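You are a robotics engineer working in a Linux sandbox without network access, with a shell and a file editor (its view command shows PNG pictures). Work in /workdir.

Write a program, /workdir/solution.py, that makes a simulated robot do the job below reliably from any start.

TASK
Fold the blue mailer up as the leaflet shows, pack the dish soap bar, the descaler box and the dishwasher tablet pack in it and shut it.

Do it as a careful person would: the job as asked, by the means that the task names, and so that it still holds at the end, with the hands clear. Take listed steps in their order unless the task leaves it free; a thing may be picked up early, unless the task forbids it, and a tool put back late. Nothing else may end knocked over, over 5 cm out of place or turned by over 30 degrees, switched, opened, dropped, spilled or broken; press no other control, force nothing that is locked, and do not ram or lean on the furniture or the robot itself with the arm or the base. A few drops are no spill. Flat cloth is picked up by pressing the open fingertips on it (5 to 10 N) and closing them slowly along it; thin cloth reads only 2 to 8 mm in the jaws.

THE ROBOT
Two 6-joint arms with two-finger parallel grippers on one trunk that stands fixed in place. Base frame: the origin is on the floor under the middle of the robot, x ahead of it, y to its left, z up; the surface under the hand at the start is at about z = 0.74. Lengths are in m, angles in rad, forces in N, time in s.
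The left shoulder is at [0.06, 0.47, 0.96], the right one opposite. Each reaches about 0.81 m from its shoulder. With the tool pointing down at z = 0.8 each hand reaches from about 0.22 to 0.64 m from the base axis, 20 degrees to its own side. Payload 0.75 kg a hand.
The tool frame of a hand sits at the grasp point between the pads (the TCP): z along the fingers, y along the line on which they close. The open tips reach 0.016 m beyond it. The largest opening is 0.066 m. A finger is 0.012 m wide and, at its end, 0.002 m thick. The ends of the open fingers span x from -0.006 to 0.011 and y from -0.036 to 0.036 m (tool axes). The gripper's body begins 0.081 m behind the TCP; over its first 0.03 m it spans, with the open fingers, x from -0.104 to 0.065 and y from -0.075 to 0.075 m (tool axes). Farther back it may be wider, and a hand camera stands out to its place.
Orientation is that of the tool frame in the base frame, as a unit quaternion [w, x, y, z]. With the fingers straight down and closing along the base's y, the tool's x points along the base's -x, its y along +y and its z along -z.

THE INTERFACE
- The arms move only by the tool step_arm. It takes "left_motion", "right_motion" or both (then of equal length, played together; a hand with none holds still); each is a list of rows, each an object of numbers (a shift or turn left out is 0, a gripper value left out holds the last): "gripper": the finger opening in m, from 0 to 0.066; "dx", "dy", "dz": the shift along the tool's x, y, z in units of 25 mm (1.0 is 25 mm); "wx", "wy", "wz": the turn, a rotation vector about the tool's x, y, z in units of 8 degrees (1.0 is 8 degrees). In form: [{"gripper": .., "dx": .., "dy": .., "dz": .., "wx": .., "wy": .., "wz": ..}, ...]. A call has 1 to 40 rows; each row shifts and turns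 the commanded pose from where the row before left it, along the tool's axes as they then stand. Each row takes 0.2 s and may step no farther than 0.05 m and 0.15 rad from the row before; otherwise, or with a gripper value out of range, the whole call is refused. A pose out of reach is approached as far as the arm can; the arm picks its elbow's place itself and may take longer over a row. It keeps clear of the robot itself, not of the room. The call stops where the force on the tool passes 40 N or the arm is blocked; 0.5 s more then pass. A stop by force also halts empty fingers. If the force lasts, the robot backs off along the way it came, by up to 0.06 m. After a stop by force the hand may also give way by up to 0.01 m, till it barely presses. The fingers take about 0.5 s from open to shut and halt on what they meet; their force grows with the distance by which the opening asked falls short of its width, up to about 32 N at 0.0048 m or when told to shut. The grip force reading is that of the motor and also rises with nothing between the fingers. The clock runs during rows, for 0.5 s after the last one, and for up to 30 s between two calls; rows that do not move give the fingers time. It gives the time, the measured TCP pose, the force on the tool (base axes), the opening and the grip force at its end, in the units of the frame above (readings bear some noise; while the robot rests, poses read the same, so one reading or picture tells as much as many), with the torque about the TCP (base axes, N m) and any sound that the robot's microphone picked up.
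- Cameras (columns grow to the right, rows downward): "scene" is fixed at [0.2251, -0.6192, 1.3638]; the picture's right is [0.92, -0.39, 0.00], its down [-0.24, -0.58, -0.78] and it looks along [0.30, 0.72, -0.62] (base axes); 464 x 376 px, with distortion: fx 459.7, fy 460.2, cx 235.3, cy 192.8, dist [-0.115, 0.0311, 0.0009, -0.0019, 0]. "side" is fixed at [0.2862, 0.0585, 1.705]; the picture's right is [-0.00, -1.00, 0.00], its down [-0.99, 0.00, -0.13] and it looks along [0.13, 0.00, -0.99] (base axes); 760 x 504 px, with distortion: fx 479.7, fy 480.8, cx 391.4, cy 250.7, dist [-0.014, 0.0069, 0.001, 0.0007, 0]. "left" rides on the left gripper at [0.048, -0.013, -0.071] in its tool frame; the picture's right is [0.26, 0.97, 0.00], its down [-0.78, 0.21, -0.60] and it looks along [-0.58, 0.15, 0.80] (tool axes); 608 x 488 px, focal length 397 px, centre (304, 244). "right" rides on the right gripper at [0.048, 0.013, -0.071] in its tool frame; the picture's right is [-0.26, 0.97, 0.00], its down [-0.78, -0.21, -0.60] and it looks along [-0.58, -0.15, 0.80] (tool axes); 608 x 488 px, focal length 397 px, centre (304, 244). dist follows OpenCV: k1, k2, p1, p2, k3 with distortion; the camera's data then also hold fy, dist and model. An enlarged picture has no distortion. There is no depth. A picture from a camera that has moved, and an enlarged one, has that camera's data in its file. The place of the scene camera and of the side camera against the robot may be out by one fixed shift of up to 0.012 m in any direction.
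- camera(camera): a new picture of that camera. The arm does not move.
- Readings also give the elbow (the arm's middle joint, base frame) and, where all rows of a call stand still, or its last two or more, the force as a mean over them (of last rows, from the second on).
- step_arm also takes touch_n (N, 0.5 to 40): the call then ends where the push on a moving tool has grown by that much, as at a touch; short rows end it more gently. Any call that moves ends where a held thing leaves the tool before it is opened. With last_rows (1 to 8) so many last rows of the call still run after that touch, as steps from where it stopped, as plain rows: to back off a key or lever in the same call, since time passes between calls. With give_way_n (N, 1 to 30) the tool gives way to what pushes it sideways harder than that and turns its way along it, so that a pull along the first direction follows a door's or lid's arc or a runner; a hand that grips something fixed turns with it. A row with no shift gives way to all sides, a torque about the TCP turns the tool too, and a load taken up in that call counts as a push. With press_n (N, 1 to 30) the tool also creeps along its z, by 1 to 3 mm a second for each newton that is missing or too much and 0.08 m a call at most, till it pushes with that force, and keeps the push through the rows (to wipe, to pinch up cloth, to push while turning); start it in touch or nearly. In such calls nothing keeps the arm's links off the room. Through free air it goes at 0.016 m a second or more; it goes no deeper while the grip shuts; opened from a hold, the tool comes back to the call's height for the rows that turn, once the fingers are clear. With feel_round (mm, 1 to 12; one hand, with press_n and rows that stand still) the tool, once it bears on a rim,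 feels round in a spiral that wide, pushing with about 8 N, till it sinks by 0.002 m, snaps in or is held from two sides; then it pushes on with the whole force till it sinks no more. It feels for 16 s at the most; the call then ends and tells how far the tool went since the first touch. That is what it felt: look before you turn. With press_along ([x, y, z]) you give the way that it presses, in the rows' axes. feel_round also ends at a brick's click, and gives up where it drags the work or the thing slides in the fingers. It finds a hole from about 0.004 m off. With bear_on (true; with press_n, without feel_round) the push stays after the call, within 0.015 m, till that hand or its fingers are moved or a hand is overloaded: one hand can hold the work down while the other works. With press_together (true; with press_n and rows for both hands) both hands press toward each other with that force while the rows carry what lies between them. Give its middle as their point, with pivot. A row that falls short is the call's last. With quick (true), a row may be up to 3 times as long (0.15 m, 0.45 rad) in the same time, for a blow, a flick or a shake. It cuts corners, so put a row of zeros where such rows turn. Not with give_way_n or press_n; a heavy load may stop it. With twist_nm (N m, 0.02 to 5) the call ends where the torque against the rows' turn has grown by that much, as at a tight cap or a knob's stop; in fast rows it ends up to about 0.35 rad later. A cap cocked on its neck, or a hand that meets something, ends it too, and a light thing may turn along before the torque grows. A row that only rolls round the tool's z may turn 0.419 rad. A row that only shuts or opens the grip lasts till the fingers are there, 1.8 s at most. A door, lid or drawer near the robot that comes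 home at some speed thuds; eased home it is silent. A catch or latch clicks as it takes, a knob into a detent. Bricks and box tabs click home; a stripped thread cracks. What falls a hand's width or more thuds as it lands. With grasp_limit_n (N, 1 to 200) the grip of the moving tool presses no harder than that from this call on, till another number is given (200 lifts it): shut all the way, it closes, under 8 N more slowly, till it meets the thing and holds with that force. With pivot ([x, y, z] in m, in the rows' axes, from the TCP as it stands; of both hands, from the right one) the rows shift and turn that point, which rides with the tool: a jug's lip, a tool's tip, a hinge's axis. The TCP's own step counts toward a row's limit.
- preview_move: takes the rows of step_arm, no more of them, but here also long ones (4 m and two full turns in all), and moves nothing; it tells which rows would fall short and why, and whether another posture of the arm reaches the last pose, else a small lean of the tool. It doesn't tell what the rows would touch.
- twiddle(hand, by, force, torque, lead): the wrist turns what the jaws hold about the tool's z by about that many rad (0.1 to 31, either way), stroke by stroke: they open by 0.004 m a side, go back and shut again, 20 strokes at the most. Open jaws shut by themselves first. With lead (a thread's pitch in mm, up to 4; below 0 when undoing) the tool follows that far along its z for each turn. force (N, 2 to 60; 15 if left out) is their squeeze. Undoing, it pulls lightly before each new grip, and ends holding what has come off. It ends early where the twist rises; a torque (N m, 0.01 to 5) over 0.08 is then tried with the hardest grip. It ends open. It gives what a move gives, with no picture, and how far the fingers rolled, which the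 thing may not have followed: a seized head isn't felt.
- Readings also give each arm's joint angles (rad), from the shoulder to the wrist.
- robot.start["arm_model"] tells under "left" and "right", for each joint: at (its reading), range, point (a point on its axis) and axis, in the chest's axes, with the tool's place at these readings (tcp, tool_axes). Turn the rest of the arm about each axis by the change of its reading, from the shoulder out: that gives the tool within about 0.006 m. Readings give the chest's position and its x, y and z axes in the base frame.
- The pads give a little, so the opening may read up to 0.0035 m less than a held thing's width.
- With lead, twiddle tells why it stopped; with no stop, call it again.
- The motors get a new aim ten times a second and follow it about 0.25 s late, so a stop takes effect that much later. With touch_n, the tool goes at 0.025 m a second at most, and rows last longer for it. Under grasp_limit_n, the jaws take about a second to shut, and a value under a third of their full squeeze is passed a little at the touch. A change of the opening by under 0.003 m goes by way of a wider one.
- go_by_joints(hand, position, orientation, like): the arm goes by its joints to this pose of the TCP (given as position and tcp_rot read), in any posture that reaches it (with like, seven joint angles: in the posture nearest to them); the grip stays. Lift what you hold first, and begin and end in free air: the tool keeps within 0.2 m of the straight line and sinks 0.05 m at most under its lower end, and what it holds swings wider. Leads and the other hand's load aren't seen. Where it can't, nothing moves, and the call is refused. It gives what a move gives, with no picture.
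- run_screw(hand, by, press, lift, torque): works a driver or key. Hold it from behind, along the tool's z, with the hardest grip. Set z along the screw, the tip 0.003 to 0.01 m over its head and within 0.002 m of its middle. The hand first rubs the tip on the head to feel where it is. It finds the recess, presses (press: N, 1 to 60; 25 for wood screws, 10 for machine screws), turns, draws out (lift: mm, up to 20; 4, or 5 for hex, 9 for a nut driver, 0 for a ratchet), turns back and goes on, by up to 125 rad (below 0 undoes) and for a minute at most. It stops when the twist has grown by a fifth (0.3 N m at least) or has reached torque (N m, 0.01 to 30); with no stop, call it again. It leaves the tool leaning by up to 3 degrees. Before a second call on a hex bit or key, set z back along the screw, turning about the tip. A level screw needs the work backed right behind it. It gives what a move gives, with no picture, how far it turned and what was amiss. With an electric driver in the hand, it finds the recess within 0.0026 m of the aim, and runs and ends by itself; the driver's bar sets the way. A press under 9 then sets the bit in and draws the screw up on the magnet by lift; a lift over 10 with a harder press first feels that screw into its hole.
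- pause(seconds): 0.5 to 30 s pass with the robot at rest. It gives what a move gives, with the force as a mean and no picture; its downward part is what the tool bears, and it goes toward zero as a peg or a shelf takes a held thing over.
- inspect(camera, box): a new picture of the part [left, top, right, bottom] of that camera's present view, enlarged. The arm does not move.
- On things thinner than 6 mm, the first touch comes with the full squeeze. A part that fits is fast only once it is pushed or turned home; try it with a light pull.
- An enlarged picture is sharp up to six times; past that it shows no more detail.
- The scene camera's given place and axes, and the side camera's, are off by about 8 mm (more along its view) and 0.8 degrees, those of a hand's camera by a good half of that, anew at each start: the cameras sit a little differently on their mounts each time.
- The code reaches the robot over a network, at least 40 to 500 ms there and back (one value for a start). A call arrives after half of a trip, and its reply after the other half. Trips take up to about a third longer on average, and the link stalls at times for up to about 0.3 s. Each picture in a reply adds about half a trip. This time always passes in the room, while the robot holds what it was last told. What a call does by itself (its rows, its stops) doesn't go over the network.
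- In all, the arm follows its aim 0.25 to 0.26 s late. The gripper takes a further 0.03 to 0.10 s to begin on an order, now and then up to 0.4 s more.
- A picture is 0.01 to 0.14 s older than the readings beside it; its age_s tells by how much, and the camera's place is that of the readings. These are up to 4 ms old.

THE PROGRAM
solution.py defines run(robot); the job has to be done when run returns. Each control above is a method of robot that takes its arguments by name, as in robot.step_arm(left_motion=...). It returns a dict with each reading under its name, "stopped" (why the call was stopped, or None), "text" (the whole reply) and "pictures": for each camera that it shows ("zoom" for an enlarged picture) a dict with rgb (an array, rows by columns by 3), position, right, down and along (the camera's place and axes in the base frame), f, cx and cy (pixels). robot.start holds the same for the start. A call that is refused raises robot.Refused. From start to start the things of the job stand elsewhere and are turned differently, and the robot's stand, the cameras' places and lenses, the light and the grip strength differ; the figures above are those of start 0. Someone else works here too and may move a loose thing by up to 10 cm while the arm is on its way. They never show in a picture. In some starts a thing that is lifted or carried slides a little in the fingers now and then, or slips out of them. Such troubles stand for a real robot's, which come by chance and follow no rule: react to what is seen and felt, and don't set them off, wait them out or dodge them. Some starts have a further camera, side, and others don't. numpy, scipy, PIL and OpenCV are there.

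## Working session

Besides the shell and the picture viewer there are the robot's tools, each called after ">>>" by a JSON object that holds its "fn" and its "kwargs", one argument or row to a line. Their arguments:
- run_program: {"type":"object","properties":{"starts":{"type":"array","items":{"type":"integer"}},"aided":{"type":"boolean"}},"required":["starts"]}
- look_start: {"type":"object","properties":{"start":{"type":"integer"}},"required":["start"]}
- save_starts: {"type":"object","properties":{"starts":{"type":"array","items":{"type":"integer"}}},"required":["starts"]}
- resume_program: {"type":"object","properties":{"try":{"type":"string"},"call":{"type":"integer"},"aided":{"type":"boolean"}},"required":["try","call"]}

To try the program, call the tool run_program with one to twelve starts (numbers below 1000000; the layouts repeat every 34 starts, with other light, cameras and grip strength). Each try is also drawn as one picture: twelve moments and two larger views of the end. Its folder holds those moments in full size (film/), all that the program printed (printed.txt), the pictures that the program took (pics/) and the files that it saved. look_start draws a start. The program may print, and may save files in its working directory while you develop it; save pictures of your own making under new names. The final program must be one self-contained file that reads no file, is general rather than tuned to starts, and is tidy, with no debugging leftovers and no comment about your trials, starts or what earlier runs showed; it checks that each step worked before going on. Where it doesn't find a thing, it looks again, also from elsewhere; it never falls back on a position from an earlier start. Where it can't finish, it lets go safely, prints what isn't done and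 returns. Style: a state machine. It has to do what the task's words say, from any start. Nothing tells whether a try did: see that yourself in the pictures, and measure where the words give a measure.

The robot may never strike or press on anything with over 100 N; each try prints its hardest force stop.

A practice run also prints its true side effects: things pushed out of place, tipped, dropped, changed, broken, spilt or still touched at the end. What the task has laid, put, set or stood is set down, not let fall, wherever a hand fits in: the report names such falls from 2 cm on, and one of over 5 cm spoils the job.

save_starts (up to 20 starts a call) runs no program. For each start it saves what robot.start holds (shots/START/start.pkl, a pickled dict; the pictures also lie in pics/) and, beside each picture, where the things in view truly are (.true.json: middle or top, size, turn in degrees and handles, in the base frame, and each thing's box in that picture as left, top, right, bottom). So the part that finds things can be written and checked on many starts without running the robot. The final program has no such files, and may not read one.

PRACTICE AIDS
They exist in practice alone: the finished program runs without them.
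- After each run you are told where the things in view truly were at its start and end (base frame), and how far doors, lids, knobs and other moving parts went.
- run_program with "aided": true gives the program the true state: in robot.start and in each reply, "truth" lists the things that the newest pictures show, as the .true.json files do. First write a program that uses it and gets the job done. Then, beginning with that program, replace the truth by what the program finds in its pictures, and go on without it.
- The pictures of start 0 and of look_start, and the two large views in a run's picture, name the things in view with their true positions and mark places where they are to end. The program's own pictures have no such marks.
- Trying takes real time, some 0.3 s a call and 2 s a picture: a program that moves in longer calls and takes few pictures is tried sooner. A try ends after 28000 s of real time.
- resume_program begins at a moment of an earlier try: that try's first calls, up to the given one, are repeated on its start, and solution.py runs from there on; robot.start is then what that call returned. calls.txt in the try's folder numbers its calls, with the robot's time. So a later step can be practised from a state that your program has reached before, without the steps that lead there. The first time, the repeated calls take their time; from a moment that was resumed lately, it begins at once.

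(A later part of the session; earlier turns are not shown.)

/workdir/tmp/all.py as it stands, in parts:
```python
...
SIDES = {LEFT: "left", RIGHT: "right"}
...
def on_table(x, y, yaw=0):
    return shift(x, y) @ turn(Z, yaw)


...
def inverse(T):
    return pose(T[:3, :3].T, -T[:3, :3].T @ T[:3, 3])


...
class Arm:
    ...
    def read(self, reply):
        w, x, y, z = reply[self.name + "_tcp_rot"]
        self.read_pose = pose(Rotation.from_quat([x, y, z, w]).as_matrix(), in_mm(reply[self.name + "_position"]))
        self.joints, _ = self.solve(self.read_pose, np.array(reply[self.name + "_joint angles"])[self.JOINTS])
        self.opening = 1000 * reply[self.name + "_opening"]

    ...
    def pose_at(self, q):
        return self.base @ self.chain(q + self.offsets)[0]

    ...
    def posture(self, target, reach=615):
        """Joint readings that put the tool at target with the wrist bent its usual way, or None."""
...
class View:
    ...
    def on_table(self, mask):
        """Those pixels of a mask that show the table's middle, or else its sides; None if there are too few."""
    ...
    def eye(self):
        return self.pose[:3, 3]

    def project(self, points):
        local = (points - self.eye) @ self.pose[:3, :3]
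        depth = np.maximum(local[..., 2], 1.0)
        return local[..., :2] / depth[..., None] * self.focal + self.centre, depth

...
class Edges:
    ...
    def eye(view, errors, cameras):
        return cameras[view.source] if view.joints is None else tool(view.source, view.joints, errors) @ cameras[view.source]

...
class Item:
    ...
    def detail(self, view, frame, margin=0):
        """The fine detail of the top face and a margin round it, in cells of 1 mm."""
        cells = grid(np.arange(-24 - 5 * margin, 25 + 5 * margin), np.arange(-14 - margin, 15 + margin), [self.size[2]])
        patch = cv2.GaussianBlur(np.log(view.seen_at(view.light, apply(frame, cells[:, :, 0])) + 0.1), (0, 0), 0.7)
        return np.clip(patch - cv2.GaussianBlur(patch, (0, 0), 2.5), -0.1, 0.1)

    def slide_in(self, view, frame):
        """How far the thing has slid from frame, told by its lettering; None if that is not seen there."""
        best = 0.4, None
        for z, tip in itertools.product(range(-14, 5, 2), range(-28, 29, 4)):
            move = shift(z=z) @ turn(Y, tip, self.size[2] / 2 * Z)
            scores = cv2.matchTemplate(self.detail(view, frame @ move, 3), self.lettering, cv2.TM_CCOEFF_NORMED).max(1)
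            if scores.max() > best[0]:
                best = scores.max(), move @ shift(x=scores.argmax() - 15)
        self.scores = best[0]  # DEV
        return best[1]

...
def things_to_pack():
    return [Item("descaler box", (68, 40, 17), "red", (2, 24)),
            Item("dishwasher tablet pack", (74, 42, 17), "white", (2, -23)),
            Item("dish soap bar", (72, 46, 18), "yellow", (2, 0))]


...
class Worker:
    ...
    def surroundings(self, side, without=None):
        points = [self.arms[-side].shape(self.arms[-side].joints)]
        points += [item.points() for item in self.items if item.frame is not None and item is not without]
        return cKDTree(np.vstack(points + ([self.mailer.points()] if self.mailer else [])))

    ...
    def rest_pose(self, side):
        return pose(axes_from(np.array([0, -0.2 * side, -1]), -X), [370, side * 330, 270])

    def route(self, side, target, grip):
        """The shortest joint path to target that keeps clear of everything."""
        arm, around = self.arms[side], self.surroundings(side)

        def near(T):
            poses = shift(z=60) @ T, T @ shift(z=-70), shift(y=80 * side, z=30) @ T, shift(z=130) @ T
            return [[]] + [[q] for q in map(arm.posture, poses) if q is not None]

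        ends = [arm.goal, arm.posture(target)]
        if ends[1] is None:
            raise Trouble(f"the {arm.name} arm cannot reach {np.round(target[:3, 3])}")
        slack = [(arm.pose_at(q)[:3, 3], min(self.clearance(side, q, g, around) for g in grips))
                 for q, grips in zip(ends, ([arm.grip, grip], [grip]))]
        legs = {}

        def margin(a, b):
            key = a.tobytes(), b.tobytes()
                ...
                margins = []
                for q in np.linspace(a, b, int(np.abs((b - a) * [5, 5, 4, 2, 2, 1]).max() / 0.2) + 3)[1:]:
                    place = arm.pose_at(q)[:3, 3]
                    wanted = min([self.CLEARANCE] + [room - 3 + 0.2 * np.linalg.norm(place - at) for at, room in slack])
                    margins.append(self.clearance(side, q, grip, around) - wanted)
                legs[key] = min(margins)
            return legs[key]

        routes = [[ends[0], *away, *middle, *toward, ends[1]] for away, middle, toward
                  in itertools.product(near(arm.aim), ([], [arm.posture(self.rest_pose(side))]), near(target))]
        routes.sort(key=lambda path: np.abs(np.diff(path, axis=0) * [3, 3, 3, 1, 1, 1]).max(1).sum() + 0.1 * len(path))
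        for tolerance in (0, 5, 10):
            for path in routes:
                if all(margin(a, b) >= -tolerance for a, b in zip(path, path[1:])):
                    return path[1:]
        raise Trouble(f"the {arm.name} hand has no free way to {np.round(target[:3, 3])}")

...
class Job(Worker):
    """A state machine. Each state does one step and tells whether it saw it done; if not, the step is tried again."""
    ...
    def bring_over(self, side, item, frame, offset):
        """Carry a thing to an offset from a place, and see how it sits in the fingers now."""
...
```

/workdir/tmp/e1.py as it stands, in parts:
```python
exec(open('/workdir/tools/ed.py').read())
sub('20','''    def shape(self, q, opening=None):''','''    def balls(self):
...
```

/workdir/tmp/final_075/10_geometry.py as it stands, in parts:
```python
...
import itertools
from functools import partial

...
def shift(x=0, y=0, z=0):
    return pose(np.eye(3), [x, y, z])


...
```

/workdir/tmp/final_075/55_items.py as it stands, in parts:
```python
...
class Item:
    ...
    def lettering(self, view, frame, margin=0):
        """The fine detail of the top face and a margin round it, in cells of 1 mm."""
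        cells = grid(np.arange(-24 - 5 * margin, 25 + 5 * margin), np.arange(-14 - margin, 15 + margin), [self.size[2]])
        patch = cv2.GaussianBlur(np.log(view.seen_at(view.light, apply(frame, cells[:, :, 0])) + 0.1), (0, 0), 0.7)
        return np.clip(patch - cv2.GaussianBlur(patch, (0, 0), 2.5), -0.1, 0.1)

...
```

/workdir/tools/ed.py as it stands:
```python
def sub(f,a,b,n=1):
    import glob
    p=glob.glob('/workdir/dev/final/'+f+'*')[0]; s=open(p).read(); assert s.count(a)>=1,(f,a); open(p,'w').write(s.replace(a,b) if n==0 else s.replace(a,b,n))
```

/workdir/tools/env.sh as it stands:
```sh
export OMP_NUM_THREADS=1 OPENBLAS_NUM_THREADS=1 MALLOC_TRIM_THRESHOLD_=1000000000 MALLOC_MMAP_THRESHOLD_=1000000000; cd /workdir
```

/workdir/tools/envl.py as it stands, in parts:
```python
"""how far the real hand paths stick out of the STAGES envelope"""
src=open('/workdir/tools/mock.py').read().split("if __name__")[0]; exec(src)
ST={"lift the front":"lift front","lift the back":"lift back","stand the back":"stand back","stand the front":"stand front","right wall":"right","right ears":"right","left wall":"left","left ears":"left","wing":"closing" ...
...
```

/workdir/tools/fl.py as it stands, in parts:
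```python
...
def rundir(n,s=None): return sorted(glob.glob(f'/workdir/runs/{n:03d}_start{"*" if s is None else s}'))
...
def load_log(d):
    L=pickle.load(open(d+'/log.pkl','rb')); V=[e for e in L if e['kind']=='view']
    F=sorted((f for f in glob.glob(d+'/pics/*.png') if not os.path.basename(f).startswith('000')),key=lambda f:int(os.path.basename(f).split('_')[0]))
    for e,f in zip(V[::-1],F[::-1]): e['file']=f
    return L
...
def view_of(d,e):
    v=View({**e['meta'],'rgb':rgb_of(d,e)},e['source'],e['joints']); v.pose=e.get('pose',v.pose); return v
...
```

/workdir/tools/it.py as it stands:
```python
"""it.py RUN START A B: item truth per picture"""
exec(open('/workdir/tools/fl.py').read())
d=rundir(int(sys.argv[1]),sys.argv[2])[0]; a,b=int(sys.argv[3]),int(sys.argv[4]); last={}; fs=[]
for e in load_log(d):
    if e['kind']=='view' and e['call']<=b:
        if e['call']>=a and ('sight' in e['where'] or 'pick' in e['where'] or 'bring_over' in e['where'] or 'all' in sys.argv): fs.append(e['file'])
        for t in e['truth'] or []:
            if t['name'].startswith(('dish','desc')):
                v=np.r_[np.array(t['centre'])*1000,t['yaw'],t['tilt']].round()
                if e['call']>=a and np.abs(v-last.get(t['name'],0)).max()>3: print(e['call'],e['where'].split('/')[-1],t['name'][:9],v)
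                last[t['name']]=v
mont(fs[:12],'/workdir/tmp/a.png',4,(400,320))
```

```bash
cd /workdir; . tools/env.sh; for s in 152 155 161 164 165 166 167 168 169 162; do echo "$s $(tail -n 1 runs/076_start$s/states.txt | cut -c1-200)"; grep -o "\[\(near\|in\) [^]]*\]" runs/076_start$s/states.txt | tr '\n' ' '; echo; done | head -c 5000; grep -A1 "pack descaler" runs/076_start165/states.txt | cut -c1-300; python3 tools/it.py 76 165 570 680 | head -c 1500; awk '$1>=575 && $1<=612' runs/076_start165/moves.txt | cut -c1-170 | head -c 4000
```

```text
152 lay blank straight #30 [near white 0.93][slide 0 0 0 0 0 0 0.94][drag 2 -0 2 slid 11]calibrate #77 lift front wall #145 lift back wall #188 stand back wall up #232 [drag -1 -2 0 slid 2]stand front wal
[near white 0.93] [near red 0.93] [in red 0.68] [near white 0.92] [in white 0.50] [near yellow 0.94] [in yellow 0.47] 
155 lay blank straight #30 [near white 0.88][slide 0 0 0 0 0 0 0.91][near yellow 0.93][slide 0 0 -6 0 4 0 0.80][drag 1 0 -0 slid 14]calibrate #98 lift front wall #166 lift back wall #208 stand back wall u
[near white 0.88] [near yellow 0.93] [near red 0.95] [in red 0.32] [near white 0.92] [in white 0.67] [near yellow 0.86] [in yellow 0.57] 
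161 lay blank straight #30 [near white 0.92][slide 0 0 0 0 0 0 0.88][drag 8 43 2 slid 19][drag -0 2 2 slid 6]calibrate #112 lift front wall #180 lift back wall #222 [drag 2 1 -1 slid 7]stand back wall up 
[near white 0.92] [near red 0.40] [near red 0.95] [in red 0.59] [near white 0.89] [in white 0.60] [near yellow 0.96] [in yellow 0.40] 
164 lay blank straight #30 [near red 0.95][slide 0 0 0 0 0 0 0.72][near yellow 0.88][slide 0 0 0 0 0 0 0.84][drag 2 -2 1 slid 8]calibrate #99 lift front wall #157 lift back wall #200 [drag 3 -3 -1 slid 10
[near red 0.95] [near yellow 0.88] [near red 0.94] [in red 0.42] [near white 0.92] [in white 0.63] [near yellow 0.92] [in yellow 0.60] 
165 [slide 0 0 0 0 0 0 0.83]pack descaler box #606 [near red 0.93][slide 0 0 0 0 0 0 0.85][in red 0.33]pack tablet pack #638 [near white 0.81][slide 3 0 -4 0 -4 0 0.80][in white 0.60]pack soap bar #669 [n
[near red 0.95] [near white 0.86] [near red 0.83] [near red 0.93] [in red 0.33] [near white 0.81] [in white 0.60] [near yellow 0.89] [near yellow 0.94] [in yellow 0.54] 
166 lay blank straight #30 [near red 0.95][slide 0 0 0 0 0 0 0.94][near white 0.91][slide 0 0 0 0 0 0 0.87][near yellow 0.86][slide 0 0 0 0 0 0 0.91][drag -1 -2 1 slid 7]calibrate #111 lift front wall #17
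[near red 0.95] [near white 0.91] [near yellow 0.86] [near red 0.94] [in red 0.43] [near white 0.86] [in white 0.49] [near yellow 0.92] [in yellow 0.56] 
167 lay blank straight #30 [near yellow 0.93][slide 0 0 0 0 0 0 0.94][drag 0 0 0 slid 7]calibrate #77 lift front wall #141 lift back wall #182 stand back wall up #225 stand front wall up #262 [drag 1 1 0 
[near yellow 0.93] [near red 0.90] [near red 0.67] [in red 0.37] [near white 0.88] [in white 0.65] [near yellow 0.89] [in yellow 0.60] 
168 lay blank straight #30 [near white 0.89][slide 0 0 0 0 0 0 0.93][drag 1 -2 1 slid 9]calibrate #80 lift front wall #144 lift back wall #187 stand back wall up #232 [drag 1 -2 1 slid 2]stand front wall 
[near white 0.89] [near red 0.92] [in red 0.35] [near white 0.88] [in white 0.53] [near yellow 0.87] [near yellow 0.93] [in yellow 0.43] 
169 lay blank straight #30 [near red 0.40]lay blank straight #48 [near red 0.94][slide 0 0 0 0 0 0 0.94][drag 6 -1 2 slid 27]calibrate #108 lift front wall #172 lift back wall #214 [drag -2 5 -1 slid 3]st
[near red 0.40] [near red 0.94] [near red 0.92] [in red 0.37] [near white 0.87] [near white 0.92] [in white 0.63] [near yellow 0.79] [in yellow 0.55] 
162 lay blank straight #30 [near yellow 0.91][slide 0 0 0 0 0 0 0.74][drag 0 -1 -0 slid 6]calibrate #81 lift front wall #145 lift back wall #186 stand back wall up #231 stand front wall up #268 [drag -3 2
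[near yellow 0.91] [near red 0.95] [in red 0.19] [near white 0.92] [in white 0.64] [near yellow 0.93] [in yellow 0.29] 
calibrate #62 lift front wall #126 lift back wall #167 [drag 1 2 -1 slid 2]stand back wall up #244 [drag 1 -2 1 slid 2]stand front wall up #313 [drag -1 5 -1 slid 2]fold right ears in #381 raise right wall #431 lock right wall #448 <click>fold left ears in #463 raise left wall #513 lock left wall #5
[slide 0 0 0 0 0 0 0.83]pack descaler box #606 [near red 0.93][slide 0 0 0 0 0 0 0.85][in red 0.33]pack tablet pack #638 [near white 0.81][slide 3 0 -4 0 -4 0 0.80][in white 0.60]pack soap bar #669 [near yellow 0.89][slide 0 0 0 0 0 0 0.96][near yellow 0.94][slide -1 0 -2 0 4 0 0.87][in yellow 0.54]
576 911s find_again:2011 | L 68 150 245 e 1 2 -2 r0.3 F -3 3 -1 g66 | R -62 -97 220 e -1 1 2 r0.3 F -3 -2 -0 g66 | 
578 913s find_again:2011 | L 69 149 245 e 2 1 -1 r0.2 F -5 3 -1 g66 | R 55 -109 244 e 1 -3 1 r0.2 F -5 -3 -1 g66 | 
580 915s find_again:2011 | L 21 267 245 e 1 -2 -0 r0.3 F 3 -3 1 g66 | R 56 -108 244 e 1 -3 2 r0.2 F -4 -4 -1 g66 | 
582 917s find_again:2011 | L 21 268 245 e 1 -1 -1 r0.2 F 3 -3 1 g66 | R 2 -223 244 e 1 1 2 r0.2 F 3 2 -0 g66 | 
584 921s find_again:2011 | L 15 283 225 e 0 -0 1 r0.4 F 3 -2 0 g66 | R 2 -224 244 e 1 0 1 r0.2 F 2 2 1 g66 | 
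586 925s find_again:2011 | L 14 284 224 e -0 -0 1 r0.3 F 3 -1 -0 g66 | R -2 -231 223 e 1 -1 0 r0.4 F 3 1 1 g66 | 
588 929s find_again:2011 | L -43 278 225 e 1 1 0 r0.6 F -3 3 -1 g66 | R -3 -232 222 e 0 -1 -0 r0.4 F 2 2 -0 g66 | 
590 933s find_again:2011 | L -43 278 226 e 2 1 1 r0.5 F -2 1 -1 g66 | R -65 -228 223 e -0 1 -1 r0.4 F -3 -2 -1 g66 | 
592 937s find_again:2011 | L -89 283 156 e -1 -1 1 r0.3 F 3 -1 -1 g66 | R -65 -227 223 e 0 1 -0 r0.4 F -4 -1 -1 g66 | 
594 941s find_again:2011 | L -89 284 155 e -1 -1 -0 r0.3 F 3 -1 -0 g66 | R -101 -235 150 e 1 -1 1 r0.2 F 3 2 -0 g66 | 
596 945s find_again:2011 | L -89 284 155 e -1 -0 -0 r0.3 F 2 -2 0 g66 | R -15 -302 253 e -0 1 -1 r0.5 F -4 -1 -1 g66 | 
597 948s find_again:2011 | L 3 351 254 e -1 -0 -0 r0.6 F -3 1 -2 g66 | R -14 -302 254 e 0 1 -1 r0.4 F -3 -0 -2 g66 | 
600 952s recover:1611 | L 4 351 255 e -0 0 0 r0.4 F -2 1 -1 g66 | R -18 -164 139 e -2 -1 0 r0.3 F 0 1 1 g66 | 
602 955s recover:1611 | L 4 351 255 e 0 0 1 r0.4 F -2 -0 -0 g66 | R -85 -119 152 e -1 1 1 r0.6 F 3 2 -1 g66 | 
607 960s pack:2153 | L 5 351 255 e 1 0 1 r0.4 F -1 1 -1 g66 | R -11 -304 255 e 3 -1 1 r0.5 F 0 0 -2 g66 | 
608 962s pack:2154 | L -2 167 141 e 2 2 0 r0.6 F 1 0 1 g66 | R -10 -304 256 e 3 -1 2 r0.5 F -0 0 -2 g66 | 
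610 965s pack:2154 | L -77 122 155 e -1 -0 -0 r0.5 F 1 1 -2 g66 | R -10 -304 257 e 4 -1 3 r0.4 F 0 0 -2 g66 | 
```

View /workdir/runs/076_start165/film.png

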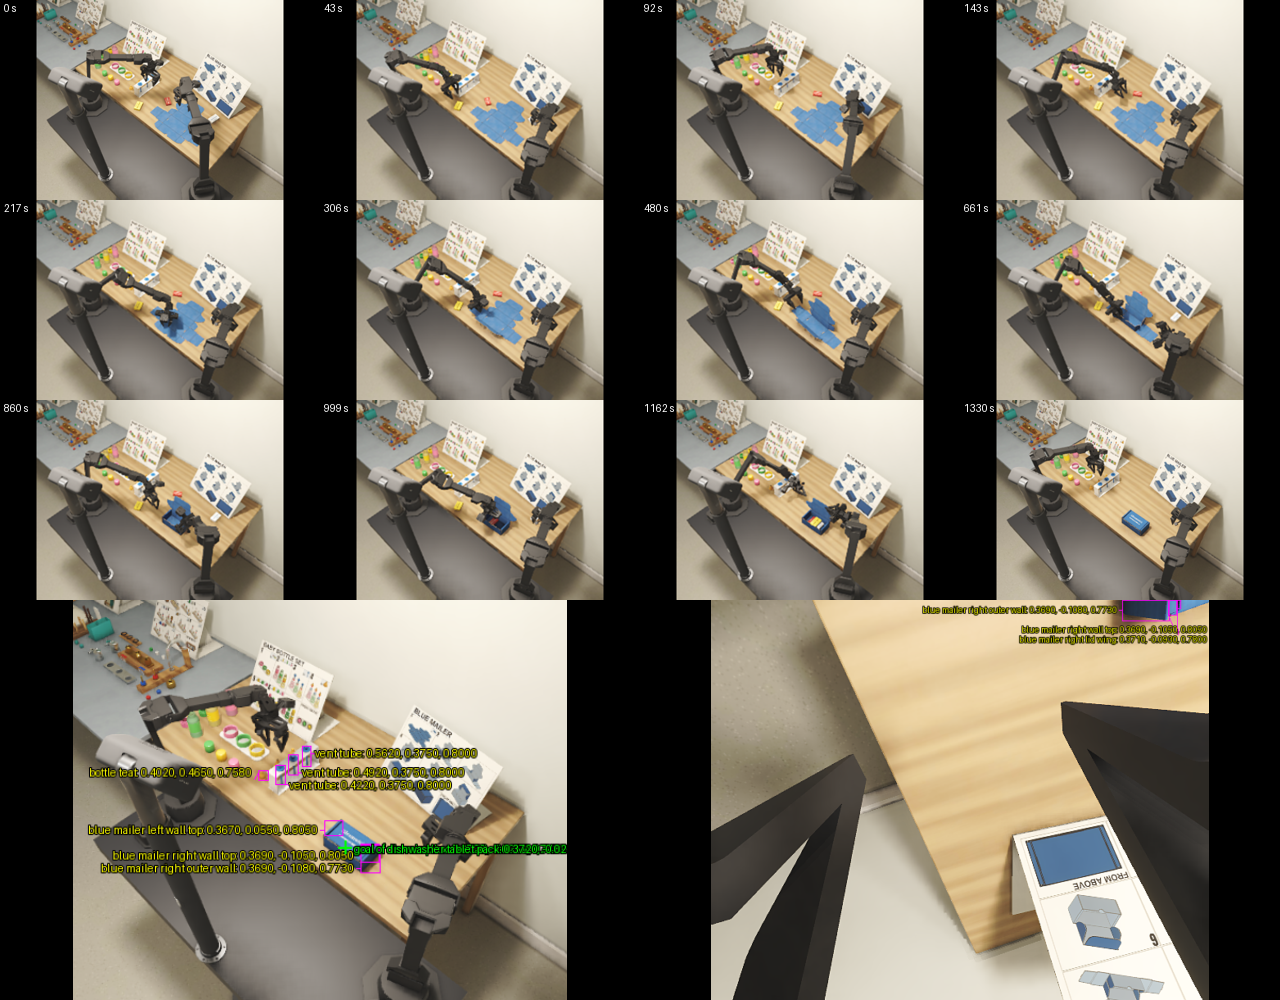

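```bash
cd /workdir; . tools/env.sh; awk '$1>=545 && $1<=575' runs/076_start165/moves.txt | cut -c1-200 | head -c 5000; cat dev/final/70_body.py; ls runs/076_start165/pics | awk -F_ '$1>=600 && $1<=625' | grep png | tr '\n' ' '
```

```text
545 867s pack:2153 | L 4 353 254 e 0 2 0 r0.3 F -0 0 -2 g66 | R -15 -304 256 e -0 -1 2 r0.5 F 0 0 -2 g66 | 
546 870s pack:2154 | L -3 165 140 e 1 0 -1 r0.4 F 1 -1 2 g66 | R -14 -303 257 e 0 -1 2 r0.5 F 1 0 -1 g66 | 
548 873s pack:2154 | L -77 122 157 e -1 -1 1 r0.3 F 1 -1 -1 g66 | R -14 -303 257 e 0 -1 3 r0.7 F -1 -0 -1 g66 | 
553 876s get_over:2064 | L 2 352 254 e -2 1 -1 r0.2 F 0 -1 -2 g66 | R -14 -304 258 e 1 -1 3 r0.6 F 1 0 -2 g66 | 
554 881s get_over:2067 | L 236 164 102 e 1 0 -3 r0.1 F 1 -1 2 g66 | R -14 -304 259 e 1 -1 4 r0.8 F 1 1 -1 g66 | 
556 883s pick_up:2079 | L 222 178 34 e -3 1 -2 r0.5 F -0 -0 1 g66 | R -13 -304 259 e 1 -1 5 r0.9 F 1 -0 -1 g66 | 
557 884s pick_up:2080 | L 223 177 35 e -3 0 -1 r0.7 F -6 2 0 g66 | R -13 -304 259 e 1 -1 5 r0.9 F 2 1 -1 g66 | 
559 886s pick_up:2083 | L 229 171 5 e -1 2 -0 r0.3 F -6 4 1 g66 | R -13 -304 259 e 1 -1 5 r0.9 F 0 -0 -1 g66 | 
560 888s pick_up:2086 | L 229 170 4 e 0 0 -1 r0.5 F -5 3 1 g39 | R -13 -304 259 e 1 -1 5 r0.9 F 0 1 -1 g66 | 
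562 889s pick_up:2092 | L 228 170 37 e -1 0 -3 r0.4 F -1 -0 -2 g39 | R -13 -304 259 e 1 -1 5 r1.0 F 1 1 -0 g66 | 
563 893s bring_over:2102 | L 167 243 161 e 190 219 58 r110.6 F -5 2 -1 g0 | R -13 -304 260 e 1 -1 5 r1.0 F -1 -0 -0 g66 | stopped in row 10 (left hand): the held thing left the tool; the commanded pos
564 894s recover:1603 | L 167 242 161 e 0 -1 0 r0.0 F -5 2 -1 g0 | R -13 -304 259 e 0 -0 -0 r0.0 F -1 -1 -0 g66 | 
565 895s recover:1603 | L 168 242 161 e 1 -1 0 r0.2 F -4 3 0 g0 | R -15 -310 327 e -1 0 -2 r0.2 F 0 -0 -2 g66 | 
566 897s put_back:2129 | L 168 242 161 e 1 -1 0 r0.2 F 1 0 0 g47 | R -15 -311 328 e -1 -0 -0 r0.2 F 0 0 -1 g66 | 
567 898s put_back:2129 | L 163 245 224 e -1 -5 -6 r0.5 F -0 -0 -2 g47 | R -15 -311 329 e -1 -0 -0 r0.2 F -1 1 -2 g66 | 
568 900s find_again:2010 | L 164 245 225 e -1 -5 -4 r0.5 F -0 0 -1 g47 | R -14 -302 253 e 0 1 -1 r0.4 F 1 0 1 g66 | 
569 900s find_again:2010 | L 164 246 226 e -1 -4 -4 r0.4 F -0 -1 -1 g47 | R -14 -301 251 e 1 1 -3 r0.3 F 2 0 2 g66 | 
570 903s find_again:2010 | L 7 347 252 e 3 -4 -2 r0.2 F 3 -2 -0 g66 | R -14 -301 251 e 0 1 -3 r0.5 F 2 0 0 g66 | 
571 904s find_again:2010 | L 5 350 255 e 1 -0 0 r0.3 F 4 -1 -0 g66 | R -14 -301 251 e 0 1 -3 r0.5 F 2 1 -0 g66 | 
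572 907s find_again:2011 | L -53 146 223 e -2 0 -0 r0.3 F -2 2 -1 g66 | R -14 -301 251 e -0 1 -4 r0.5 F 2 1 0 g66 | 
574 909s find_again:2011 | L -52 145 223 e -1 -0 -0 r0.1 F -2 3 -0 g66 | R -62 -98 220 e -1 1 2 r0.2 F -2 -2 -1 g66 | 
# ---------------------------------------------------------------- moving and looking

class Body:
    """Both arms and the cameras."""

    def __init__(self, robot):
        self.robot = robot
        self.arms = {side: Arm(robot.start, side) for side in SIDES}
        self.fixed = {name: View(picture, name) for name, picture in robot.start["pictures"].items()
                      if name not in SIDES.values()}
        self.fixed_poses = {name: view.pose for name, view in self.fixed.items()}
        self.clicked = False

    def call(self, control, **arguments):
        try:
            return self.take(getattr(self.robot, control)(**arguments))
        except self.robot.Refused as refusal:
            for arm in self.arms.values():
                arm.forget_orders()
            raise Trouble(f"{control} was refused: {refusal}") from None

    def take(self, reply):
        for arm in self.arms.values():
            arm.read(reply)
        self.clicked |= "click" in str(reply.get("heard"))
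        return reply

    def pause(self, seconds):
        self.call("pause", seconds=seconds)

    def play(self, paths, grips=None, loads=None, gradual=False, pace=30, swing=0.11, resumed=False, **options):
        """Run joint paths ({side: path}) together, changing grips (at once or gradually) and loads on the way."""
        paths = {side: self.arms[side].subdivided(path, pace, swing) for side, path in paths.items()}
        loads = {side: np.array((loads or {}).get(side, arm.load), float) for side, arm in self.arms.items()}
        count = max(max(len(path), int(np.linalg.norm(loads[side] - self.arms[side].load) / 5) + 1)
                    for side, path in paths.items())
        motions = {}
        for side, path in paths.items():
            arm = self.arms[side]
            rows = motions[arm.name + "_motion"] = arm.rows(path + [path[-1]] * (count - len(path)), loads[side])
            if side in (grips or {}):
                end = grips[side]
                for row, opening in zip(rows, np.linspace(arm.grip, end, len(path) + 1)[1:] if gradual else [end]):
                    if opening == end or min(abs(opening - arm.grip), abs(opening - end)) > 3.2:
                        arm.grip, row["gripper"] = opening, float(opening) / 1000
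        for first in range(0, count, 40):
            reply = self.call("step_arm", **{name: rows[first:first + 40] for name, rows in motions.items()}, **options)
            for arm in self.arms.values():
                arm.anchored &= f"{arm.name} hand out of reach" not in reply["text"]
            if reply["stopped"]:
                rest = {}
                for side, arm in self.arms.items():
                    path = paths.get(side, [arm.goal])
                    rest[side] = path[int(np.argmin([np.linalg.norm(q - arm.joints) for q in path])):]
                    arm.forget_orders()
                if resumed or "held thing" not in reply["stopped"] or any(len(arm.held) for arm in self.arms.values()):
                    raise Trouble(reply["stopped"].split(" (the readings")[0])
                return self.play(rest, grips, loads, gradual, pace, swing, True, **options)

    def move(self, targets, pace=20, **how):
        """Move tools ({side: poses}) in straight lines through the poses."""
        paths = {}
        for side, poses in targets.items():
            arm = self.arms[side]
            paths[side] = arm.trace([T for A, B in zip([arm.aim] + poses, poses) for T in line(A, B, pace)])
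        self.play(paths, **how)

    def settle(self, side, times=1):
        """Bring a free hand nearer to its aim."""
        arm = self.arms[side]
        for _ in range(times):
            if np.linalg.norm(difference(arm.pose, arm.aim)[:3]) > 1:
                error = arm.goal - arm.joints
                arm.learn()
                arm.drift = np.where(np.abs(error) > 0.001, np.sign(error), 0)
                self.play({side: [arm.goal]})

    def true_up(self, side, may_anchor):
        """After a free move, take up the error that is left: as the arm's own, or as one of its order."""
        arm = self.arms[side]
        arm.anchored &= is_near(arm.pose, arm.aim, 9, 2.5)
        if arm.anchored:
            arm.learn()
        elif may_anchor:
            self.anchor(side)
            arm.learn()
        else:
            arm.order = arm.order + arm.joints - arm.goal
            self.play({side: [arm.goal]})

    def anchor(self, side):
        """Give a free arm its aim afresh, so that the rows that follow start from a known order."""
        arm = self.arms[side]
        T = arm.chain(arm.order)[0]
        x, y, z, w = Rotation.from_matrix(T[:3, :3]).as_quat().tolist()
        self.call("go_by_joints", hand=arm.name, position=(T[:3, 3] / 1000 + TABLE_TOP).tolist(),
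                  orientation=[w, x, y, z], like=np.insert(arm.order, 2, 0).tolist())
        arm.anchored = True

    def hand_view(self, side):
        arm = self.arms[side]
        view = View(self.robot.camera(camera=arm.name)["pictures"][arm.name], arm.name, arm.joints)
        view.pose = arm.pose @ arm.camera
        return view

    def fixed_view(self, name, around=None, radius=0):
        """A picture of a fixed camera: all of it, or enlarged round a point."""
        if around is None:
            view = View(self.robot.camera(camera=name)["pictures"][name], name)
        else:
            whole = self.fixed[name]
            middle, depth = whole.project(np.asarray(around, float))
            half = np.minimum(whole.size / whole.size[1] * radius * whole.focal / depth, whole.size / 2)
            middle = np.clip(middle, half, whole.size - half)
            box = np.int32(np.r_[middle - half, middle + half]).tolist()
            view = View(self.robot.inspect(camera=name, box=box)["pictures"]["zoom"], name)
        view.pose = self.fixed_poses[name]
        return view


600_zoom.png 603_left.png 606_left.png 609_left.png 622_left.png 624_right.png 
```

```bash
cd /workdir; . tools/env.sh; cat tools/mock.py | head -c 6500; cat > tools/ls.py <<'E'
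exec(open('/workdir/tools/fl.py').read())
A=[];P=[]
for d in rundir(75):
    L=load_log(d); B=np.eye(4)
    for e in L:
        if e['kind']=='cal' and e['frame'] is not None and e['true'] is not None: B=e['frame']@inverse(e['true'])
        if e['kind']=='view' and e['joints'] is not None and any(k in e['where'].split('/')[-1] for k in('sight_item','pick_up')):
            v=view_of(d,e); c=[]
            for it in things_to_pack():
                for t in e['truth']:
                    if t['name']==it.name:
                        f=B@on_table(t['centre'][0]*1000,t['centre'][1]*1000,t['yaw']); f[2,3]=0
                        c.append((np.linalg.norm(v.project(f[:3,3]+17*Z)[0]-[304,130]),it,f))
            if not c: continue
            uv,it,f=min(c,key=lambda c:c[0])
            if uv<130:
                a=it.detail(v,f); A.append(a.std()); P.append(np.min(ndimage.generic_filter(a,np.std,(15,5))[8:-8,3:-3]))
np.set_printoptions(precision=3); print(np.percentile(A,[0,5,50,100]),np.percentile(P,[0,50,95,100]))
E
python3 tools/ls.py
```

```text
"""mock.py START... : dry run of the Job with perfect vision; prints troubles and near misses"""
exec(open('/workdir/tools/fl.py').read())
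import traceback, collections
VERB=os.environ.get("V"); NOISE=os.environ.get("N"); RNG=np.random.default_rng(int(NOISE or 0))
class Mock:
    class Refused(Exception): pass
    def __init__(s,n): s.start=start(n); s.r={k:v for k,v in s.start.items()}; s.r['stopped']=None; s.r['text']=''; s.t=0; s.n=0; s.pics=0; s.notes={}
    def note(s,kind,v):
        w=[f.name for f in traceback.extract_stack() if f.name in vars(Job) or f.name in('look','survey_views')]; k=(s.job.state,w[-1],kind)
        s.notes[k]=min(s.notes.get(k,999),round(v))
    def step_arm(s,**kw):
        j=s.job; s.n+=1; n=max(len(v) for k,v in kw.items() if k.endswith('motion')); s.t+=0.8+0.2*n; G={}
        for side,a in j.arms.items():
            rows=kw.get(a.name+'_motion',[]); G[side]=[]
            for row in rows:
                d=np.array([row.get(k,0) for k in ('dx','dy','dz')])*25; w=np.array([row.get(k,0) for k in ('wx','wy','wz')])*np.radians(8)
                assert np.linalg.norm(d)<=50 and np.linalg.norm(w)<=0.15,(d,w)
                q=TR[side].pop(0)
                if 'gripper' in row: assert 0<=row['gripper']<=.066; s.r[a.name+'_opening']=row['gripper']
                G[side].append((q,s.r[a.name+'_opening']*1000))
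                if abs(q[4])<0.22: s.note('q5',np.degrees(q[4]))
            if rows:
                T=a.chain(q)[0]; x,y,z,w=Rotation.from_matrix(T[:3,:3]).as_quat(); s.r.update({a.name+'_position':T[:3,3]/1000+TABLE_TOP,a.name+'_tcp_rot':[w,x,y,z],a.name+'_joint angles':np.insert(q,2,0)})
            else: G[side]=[(a.joints,a.opening)]*n
        its=[i.points() for i in j.items if i.frame is not None and not i.packed]; tree=cKDTree(np.vstack(its)) if its else None
        for i in range(0,n):
            P={k:j.arms[k].shape(G[k][i][0],max(G[k][i][1],j.arms[k].grip if len(j.arms[k].held) else 0)) for k in G}
            g=cKDTree(P[1]).query(P[-1],distance_upper_bound=30)[0].min()
            if g<12: s.note('arms',g)
            for k in G:
                if SIDES[k]+'_motion' not in kw: continue
                c=j.room.clearance(P[k])
                if c<8:
                    p=P[k][np.argmin([j.room.clearance(p[None]) for p in P[k]])]; s.note('plate' if p[0]<200 else 'rack' if p[1]>j.room.rack-30 else 'leaflet',c)
                if P[k][:,2].min()<-2: s.note('low',P[k][:,2].min())
                if tree and not any(f.name in('pick_up','set_down','draw_in') for f in traceback.extract_stack()):
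                    g=tree.query(P[k],distance_upper_bound=30)[0].min()
                    if g<6: s.note('item',g)
        r=dict(s.r)
        for side,a in j.arms.items():
            if r[a.name+'_opening']==0:
                r[a.name+'_opening']=0.002
                for it in j.items:
                    if j.holds[side] is it or it.frame is not None and not it.packed and np.linalg.norm(it.frame[:3,3]-1000*(r[a.name+'_position']-TABLE_TOP))<30: r[a.name+'_opening']=it.size[1]/1000
        if kw.get('grasp_limit_n')==10: r['heard']='click'
        return r
    def go_by_joints(s,**k): s.t+=1.5; return dict(s.r)
    def pause(s,seconds): s.t+=seconds; return dict(s.r)
TR={1:[],-1:[]}; _o=Arm.rows
def rows(a,path,load): TR[a.side]+=list(path); return _o(a,path,load)
Arm.rows=rows
def nopic(b,*a,**k): b.robot.pics+=1; b.robot.t+=.5
Body.hand_view=Body.fixed_view=nopic
class Dry(Job):
    def survey(s):
        s.survey_views(); n=s.n; views=[View(p,k) for k,p in start(n)['pictures'].items() if k in('side','scene')]; frame=true_M(n); T=truth(n)
        s.room.find_edges(views,frame)
        for it in s.items: t=T[it.name]; it.frame=on_table(t['centre'][0]*1000,t['centre'][1]*1000,t['yaw'])
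        s.mailer=Mailer(frame); s.room.set_heights(ROOMS[n%34]['heights']); s.room.rack=ROOMS[n%34]['rack']; s.room.front=ROOMS[n%34]['front']; s.room.right=ROOMS[n%34]['right']; s.choose_places(); return True
    def calibrate_on(s,views,frame,least): s.ncal=len(views); return frame
    def track(s,views): return s.mailer.changed(s.mailer.frame@on_table(*RNG.normal(size=3)*[2,2,0.6])) if NOISE else s.mailer
    def sight_item(s,side,item): return True
    def step(s,state):
        t=s.body.robot.t; c=time.process_time(); ok=Job.step(s,state)
        if VERB: print('  ',state,ok,'%ds cpu %.1f'%(s.body.robot.t-t,time.process_time()-c))
        if not ok: s.tries=s.TRIES-1
        return ok
    def give_up(s): print('   GAVE UP at',s.state)
    def recover(s): pass
    def set_down(s,side,item,frame,h):
        if h<70: print('   park',s.state[:8],item.lean,item.name[:8],SIDES[side],place_of(frame).round())
        Job.set_down(s,side,item,frame,h)
    def draw_in(s,item):
        a=place_of(item.frame); Job.draw_in(s,item); print('   draw',item.name[:8],a.round(),place_of(item.frame).round())
Item.shows_in=lambda *a:True; Item.detail=lambda *a:None; Item.slide_in=lambda *a:np.eye(4)
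ROOMS=pickle.load(open('/workdir/tmp/rooms.pkl','rb'))
if __name__=='__main__':
  for n in map(int,sys.argv[1:]):
    m=Mock(n); j=m.job=Dry(m); j.n=n; TR[1].clear(); TR[-1].clear(); c=time.process_time(); R=ROOMS[n%34]
    print('start',n,place_of(true_M(n)).round(),'front',R['front'],'right',R['right'],'rack',R['rack'])
    try: j.run()
    except Exception: print(traceback.format_exc()[-900:])
    print('   ',*[np.int32(place_of(p).round()) for p in j.places.values()],'cal',getattr(j,'ncal',0),'calls',m.n,'pics',m.pics,'t %d cpu %d'%(m.t,time.process_time()-c))
    for k,v in m.notes.items(): print('    ',*k,v)
    sys.stdout.flush()
[0.033 0.043 0.059 0.076] [0.003 0.008 0.014 0.025]
```

```bash
cd /workdir; . tools/env.sh; cat > tmp/e.py <<'E'
exec(open('/workdir/tools/ed.py').read())
sub('55','''        best = 0.4, None
''','''        if self.lettering.std() < 0.025:
            return np.eye(4)
        best = 0.4, None
''')
sub('55','''        """How far the thing has slid from frame, told by its lettering; None if that is not seen there."""''','''        """How far the thing has slid from frame, told by its lettering (if it shows any); None if that is gone."""''')
s=open('/workdir/tools/mock.py').read()
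s=s.replace('''    def draw_in(s,item):''','''    def bring_over(s,side,item,frame,offset):
        s.body.robot.zs=[]; Job.bring_over(s,side,item,frame,offset); z=s.body.robot.zs
        if os.environ.get("C"): print('   carry',item.name[:8],SIDES[side],'box' if offset[2]>50 else 'aside',len(z),'rows, top %d, mean %d'%(max(z),np.mean(z)))
    def draw_in(s,item):''').replace('''                if abs(q[4])<0.22''','''                getattr(s,'zs',[]).append(a.pose_at(q)[2,3])
                if abs(q[4])<0.22''')
open('/workdir/tools/mock.py','w').write(s)
E
python3 tmp/e.py; (C=1 python3 tools/mock.py 0 1 2 3 4 5 > tmp/m1.txt & C=1 python3 tools/mock.py 6 7 8 9 10 29 > tmp/m2.txt; wait); cat tmp/m1.txt tmp/m2.txt | grep -e carry -e start | cut -c1-70 | head -c 5000; grep -n "OVER_ITEM\|def across_item" -A3 dev/final/75_poses.py | head -30
```

```text
start 0 [348. -39.  19.] front 240 right -395 rack 350.0
   carry descaler left aside 3 rows, top 64, mean 61
   carry dishwash right aside 24 rows, top 64, mean 57
   carry dish soa left aside 1 rows, top 64, mean 64
   carry descaler left box 58 rows, top 270, mean 212
   carry dishwash right box 61 rows, top 270, mean 196
   carry dish soa left box 13 rows, top 164, mean 136
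start 1 [297.  82. -28.] front 190 right -285 rack 435.0
   carry dishwash right aside 19 rows, top 64, mean 56
   carry descaler left box 38 rows, top 270, mean 215
   carry dishwash right box 60 rows, top 270, mean 193
   carry dish soa left box 48 rows, top 270, mean 211
start 2 [390.  39. -33.] front 180 right -295 rack 455.0
   carry dishwash right aside 25 rows, top 64, mean 55
   carry descaler left box 28 rows, top 147, mean 102
   carry dishwash right box 61 rows, top 270, mean 201
   carry dish soa left box 34 rows, top 164, mean 106
start 3 [ 325. -175.   12.] front 195 right -495 rack 245.0
   carry descaler left aside 49 rows, top 114, mean 97
   carry dishwash right aside 14 rows, top 64, mean 57
   carry dish soa left aside 17 rows, top 65, mean 61
   carry dish soa left aside 18 rows, top 132, mean 94
   carry descaler left box 64 rows, top 270, mean 216
   carry dishwash right box 61 rows, top 270, mean 193
   carry dish soa left box 19 rows, top 164, mean 116
start 4 [358. -42.   9.] front 195 right -400 rack 375.0
   carry descaler left aside 44 rows, top 64, mean 56
   carry dishwash right aside 4 rows, top 64, mean 60
   carry dish soa left aside 20 rows, top 64, mean 59
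   carry descaler left box 50 rows, top 270, mean 209
   carry dishwash right box 61 rows, top 270, mean 197
   carry dish soa left box 16 rows, top 184, mean 156
start 5 [ 447. -143.  -35.] front 290 right -445 rack 295.0
   carry descaler left aside 3 rows, top 61, mean 57
   carry dish soa left aside 11 rows, top 64, mean 59
   carry descaler left box 61 rows, top 270, mean 209
   carry dishwash right box 58 rows, top 270, mean 180
   carry dish soa left box 14 rows, top 164, mean 121
start 6 [365. -29. -37.] front 235 right -390 rack 350.0
   carry descaler left aside 5 rows, top 64, mean 60
   carry dish soa left aside 33 rows, top 64, mean 56
   carry descaler left box 54 rows, top 270, mean 209
   carry dishwash right box 55 rows, top 270, mean 200
   carry dish soa left box 12 rows, top 164, mean 120
start 7 [ 298. -124.   -1.] front 200 right -495 rack 255.0
   carry descaler left aside 7 rows, top 64, mean 59
   carry dishwash right aside 45 rows, top 64, mean 57
   carry dish soa left aside 30 rows, top 181, mean 99
   carry descaler left box 60 rows, top 270, mean 217
   carry dishwash right box 61 rows, top 270, mean 191
   carry dish soa left box 24 rows, top 134, mean 124
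start 8 [353. -85.  -5.] front 240 right -445 rack 260.0
   carry descaler left aside 47 rows, top 64, mean 58
   carry dish soa left aside 9 rows, top 132, mean 99
   carry descaler left box 64 rows, top 270, mean 216
   carry dishwash right box 50 rows, top 270, mean 201
   carry dish soa left box 14 rows, top 164, mean 121
start 9 [381. -39. -36.] front 235 right -455 rack 295.0
   carry descaler left aside 15 rows, top 64, mean 58
   carry dish soa left aside 7 rows, top 64, mean 59
   carry descaler left box 13 rows, top 147, mean 107
   carry dishwash right box 55 rows, top 270, mean 200
   carry dish soa left box 64 rows, top 270, mean 206
start 10 [258.  16. -10.] front 175 right -350 rack 395.0
   carry descaler left aside 11 rows, top 64, mean 59
   carry dishwash right aside 3 rows, top 64, mean 61
   carry descaler left box 61 rows, top 270, mean 195
   carry dishwash right box 61 rows, top 270, mean 195
   carry dish soa left box 25 rows, top 164, mean 110
start 29 [372. -28.   0.] front 160 right -400 rack 350.0
   carry descaler left aside 39 rows, top 64, mean 55
   carry dishwash right aside 2 rows, top 64, mean 61
   carry descaler left box 50 rows, top 270, mean 210
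   carry dishwash right box 60 rows, top 270, mean 205
   carry dish soa left aside 6 rows, top 66, mean 61
   carry dish soa left box 13 rows, top 164, mean 118
4:OVER_ITEM = shift(x=30, z=-95)
5-
6-
7-def fingertips(point, direction, across, offset=0):
--
132:def across_item(lean=PACKING_LEAN):
133-    """A grasp across a thing from above, in the thing's frame. Only with the packing lean does the hand fit into the box."""
134-    return fingertips([0, 0, 5], [sin(lean), 0, -cos(lean)], X)
135-
```

```bash
cd /workdir; . tools/env.sh; cp -r dev/final tmp/final_076; cat > tmp/e.py <<'E'
exec(open('/workdir/tools/ed.py').read())
sub('80','''        """The shortest joint path to target that keeps clear of everything."""
        arm, around = self.arms[side], self.surroundings(side)

        def near(T):
            poses = shift(z=60) @ T, T @ shift(z=-70), shift(y=80 * side, z=30) @ T, shift(z=130) @ T
            return [[]] + [[q] for q in map(arm.posture, poses) if q is not None]

''','''        """The shortest joint path to target that keeps clear of everything; with a thing in the hand, a low one."""
        arm, around = self.arms[side], self.surroundings(side)
        heights = cache(lambda *q: arm.pose_at(np.array(q))[2, 3] if len(arm.held) else 1)

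        def by_way_of(*poses):
            return [[]] + [[q] for q in map(arm.posture, poses) if q is not None]

        def near(T):
            return by_way_of(shift(z=60) @ T, T @ shift(z=-70), shift(y=80 * side, z=30) @ T, shift(z=130) @ T)

        def cost(path):
            lengths = np.abs(np.diff(path, axis=0) * [3, 3, 3, 1, 1, 1]).max(1) + 0.1
            return lengths @ np.convolve([heights(*q) for q in path], [1, 1], "valid")

''')
sub('80','''        routes = [[ends[0], *away, *middle, *toward, ends[1]] for away, middle, toward
                  in itertools.product(near(arm.aim), ([], [arm.posture(self.rest_pose(side))]), near(target))]
        routes.sort(key=lambda path: np.abs(np.diff(path, axis=0) * [3, 3, 3, 1, 1, 1]).max(1).sum() + 0.1 * len(path))
''','''        detours = itertools.product((-30, 40), (150 * side, 220 * side), (-50, 15)) if len(arm.held) else ()
        middles = by_way_of(self.rest_pose(side), *(shift(*detour) @ target for detour in detours))
        routes = sorted(([ends[0], *away, *middle, *toward, ends[1]] for away, middle, toward
                         in itertools.product(near(arm.aim), middles, near(target))), key=cost)
''')
sub('10','from functools import ','from functools import cache, ')
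E
grep -n import dev/final/10_geometry.py; python3 tmp/e.py; python3 --version; grep -n import dev/final/10_geometry.py; (C=1 python3 tools/mock.py 0 1 2 3 4 5 > tmp/m1.txt & C=1 python3 tools/mock.py 6 7 8 9 10 29 > tmp/m2.txt; wait); cat tmp/m1.txt tmp/m2.txt | grep -v -e aside -e park | cut -c1-150 | sed 's/\[[^]]*\] //g' | head -c 5000
```

```text
7:import itertools
8:from functools import partial
10:import cv2
11:import numpy as np
12:from scipy import ndimage
13:from scipy.spatial import cKDTree
14:from scipy.spatial.transform import Rotation
Python 3.13.15
7:import itertools
8:from functools import cache, partial
10:import cv2
11:import numpy as np
12:from scipy import ndimage
13:from scipy.spatial import cKDTree
14:from scipy.spatial.transform import Rotation
start 0 front 240 right -395 rack 350.0
   carry descaler left box 15 rows, top 147, mean 115
   carry dishwash right box 12 rows, top 147, mean 118
   carry dish soa left box 14 rows, top 134, mean 98
    cal 29 calls 384 pics 263 t 1116 cpu 26
start 1 front 190 right -285 rack 435.0
   carry descaler left box 30 rows, top 132, mean 102
   carry dishwash right box 18 rows, top 147, mean 93
   carry dish soa left box 20 rows, top 164, mean 93
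    cal 32 calls 442 pics 306 t 1277 cpu 32
start 2 front 180 right -295 rack 455.0
   carry descaler left box 28 rows, top 147, mean 102
   carry dishwash right box 15 rows, top 147, mean 115
   carry dish soa left box 34 rows, top 164, mean 106
    cal 32 calls 365 pics 260 t 1071 cpu 26
     pack the soap bar pick_up rack 8
start 3 front 195 right -495 rack 245.0
   carry descaler left box 17 rows, top 147, mean 126
   carry dishwash right box 16 rows, top 147, mean 93
   carry dish soa left box 18 rows, top 134, mean 125
    cal 26 calls 445 pics 289 t 1305 cpu 49
start 4 front 195 right -400 rack 375.0
   carry descaler left box 58 rows, top 147, mean 70
   carry dishwash right box 13 rows, top 147, mean 116
   carry dish soa left box 14 rows, top 134, mean 98
    cal 31 calls 386 pics 263 t 1135 cpu 22
     stand the back wall up stand_back_wall leaflet 4
start 5 front 290 right -445 rack 295.0
   carry descaler left box 16 rows, top 147, mean 126
   carry dishwash right box 13 rows, top 147, mean 100
   carry dish soa left box 14 rows, top 134, mean 102
    cal 28 calls 414 pics 281 t 1205 cpu 22
start 6 front 235 right -390 rack 350.0
   carry descaler left box 16 rows, top 147, mean 112
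   carry dishwash right box 13 rows, top 147, mean 116
   carry dish soa left box 12 rows, top 134, mean 103
    cal 29 calls 373 pics 260 t 1094 cpu 26
start 7 front 200 right -495 rack 255.0
   carry descaler left box 16 rows, top 132, mean 111
   carry dishwash right box 17 rows, top 147, mean 91
   carry dish soa left box 24 rows, top 134, mean 124
    cal 26 calls 428 pics 284 t 1253 cpu 34
     raise the left wall raise_side q5 9
start 8 front 240 right -445 rack 260.0
   carry descaler left box 17 rows, top 147, mean 126
   carry dishwash right box 55 rows, top 147, mean 66
   carry dish soa left box 15 rows, top 134, mean 99
    cal 27 calls 417 pics 280 t 1232 cpu 29
start 9 front 235 right -455 rack 295.0
   draw descaler [298. 232. -27.]
   carry descaler left box 17 rows, top 147, mean 85
   carry dishwash right box 60 rows, top 147, mean 68
   carry dish soa left box 20 rows, top 134, mean 93
    cal 29 calls 421 pics 280 t 1227 cpu 26
start 10 front 175 right -350 rack 395.0
   carry descaler left box 12 rows, top 147, mean 96
   carry dishwash right box 13 rows, top 147, mean 100
   carry dish soa left box 25 rows, top 164, mean 110
    cal 32 calls 418 pics 285 t 1211 cpu 28
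start 29 front 160 right -400 rack 350.0
   carry descaler left box 61 rows, top 147, mean 80
   carry dishwash right box 18 rows, top 147, mean 115
   carry dish soa left box 13 rows, top 164, mean 118
    cal 29 calls 383 pics 261 t 1125 cpu 25
```

```bash
cd /workdir; . tools/env.sh; cat tools/build.py; (C=1 python3 tools/mock.py $(seq 11 21) > tmp/m1.txt & C=1 python3 tools/mock.py $(seq 22 28) 30 31 32 33 > tmp/m2.txt; wait); cat tmp/m1.txt tmp/m2.txt | grep -v -e park -e " cal " | awk '!/carry/ || $(NF-2)+0>165' | cut -c1-150 | sed 's/\[[^]]*\] //g; s/front.*//' | head -c 4000
```

```text
"""build.py final | build.py dev/override.py [RUN START MARK_INDEX_OR_NAME]"""
import sys,glob,pickle
src=''.join(open(f).read() for f in sorted(glob.glob('/workdir/dev/final/*.py')))
if sys.argv[1]!='final':
    src+=open('/workdir/dev/harness.py').read(); R=None
    if len(sys.argv)>2:
        d=glob.glob(f'/workdir/runs/{int(sys.argv[2]):03d}_start{sys.argv[3]}')[0]; M=pickle.load(open(d+'/marks.pkl','rb')); k=sys.argv[4]
        R=[m for m in M if m[1]==int(k)][-1] if k.isdigit() else [m for m in M if m[0]==k][0]
        if len(sys.argv)>5: R=(sys.argv[5],)+R[1:]
        print('resume',d.split('/')[-1],'call',R[1],R[0],len(R[2]))
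    src+=f'RESUME={R!r}\n'+''.join(open(f).read() for f in sys.argv[1].split(','))
compile(src,'s','exec'); open('/workdir/solution.py','w').write(src)
start 11 
   draw descaler [590.  77. 111.]
   carry dish soa left aside 16 rows, top 194, mean 139
start 12 
   carry dish soa left box 27 rows, top 201, mean 177
     pack the descaler box get_over plate 4
     pack the descaler box pick_up plate 2
start 13 
start 14 
     fold the left ears in fold_ears leaflet 2
     raise the left wall raise_side leaflet 8
     raise the left wall raise_side q5 10
     fold the left wing fold_wing leaflet -12
     fold the left wing look leaflet -12
start 15 
start 16 
start 17 
   carry descaler left aside 19 rows, top 195, mean 141
   carry dish soa left aside 42 rows, top 194, mean 155
   carry dish soa left box 56 rows, top 192, mean 178
start 18 
start 19 
start 20 
start 21 
   draw descaler [544. 176.  53.]
start 22 
start 23 
start 24 
   draw dishwash [ 550. -163.  -76.]
start 25 
start 26 
   draw descaler [ 509.  190. -156.]
start 27 
   draw dish soa [ 430.  299. -152.]
start 28 
   carry descaler left aside 15 rows, top 194, mean 135
   carry dish soa left aside 49 rows, top 184, mean 149
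   carry dish soa left box 64 rows, top 184, mean 132
start 30 
     pack the soap bar pick_up plate 8
start 31 
   carry descaler left box 25 rows, top 184, mean 118
start 32 
     pack the descaler box pick_up rack 8
start 33 
```

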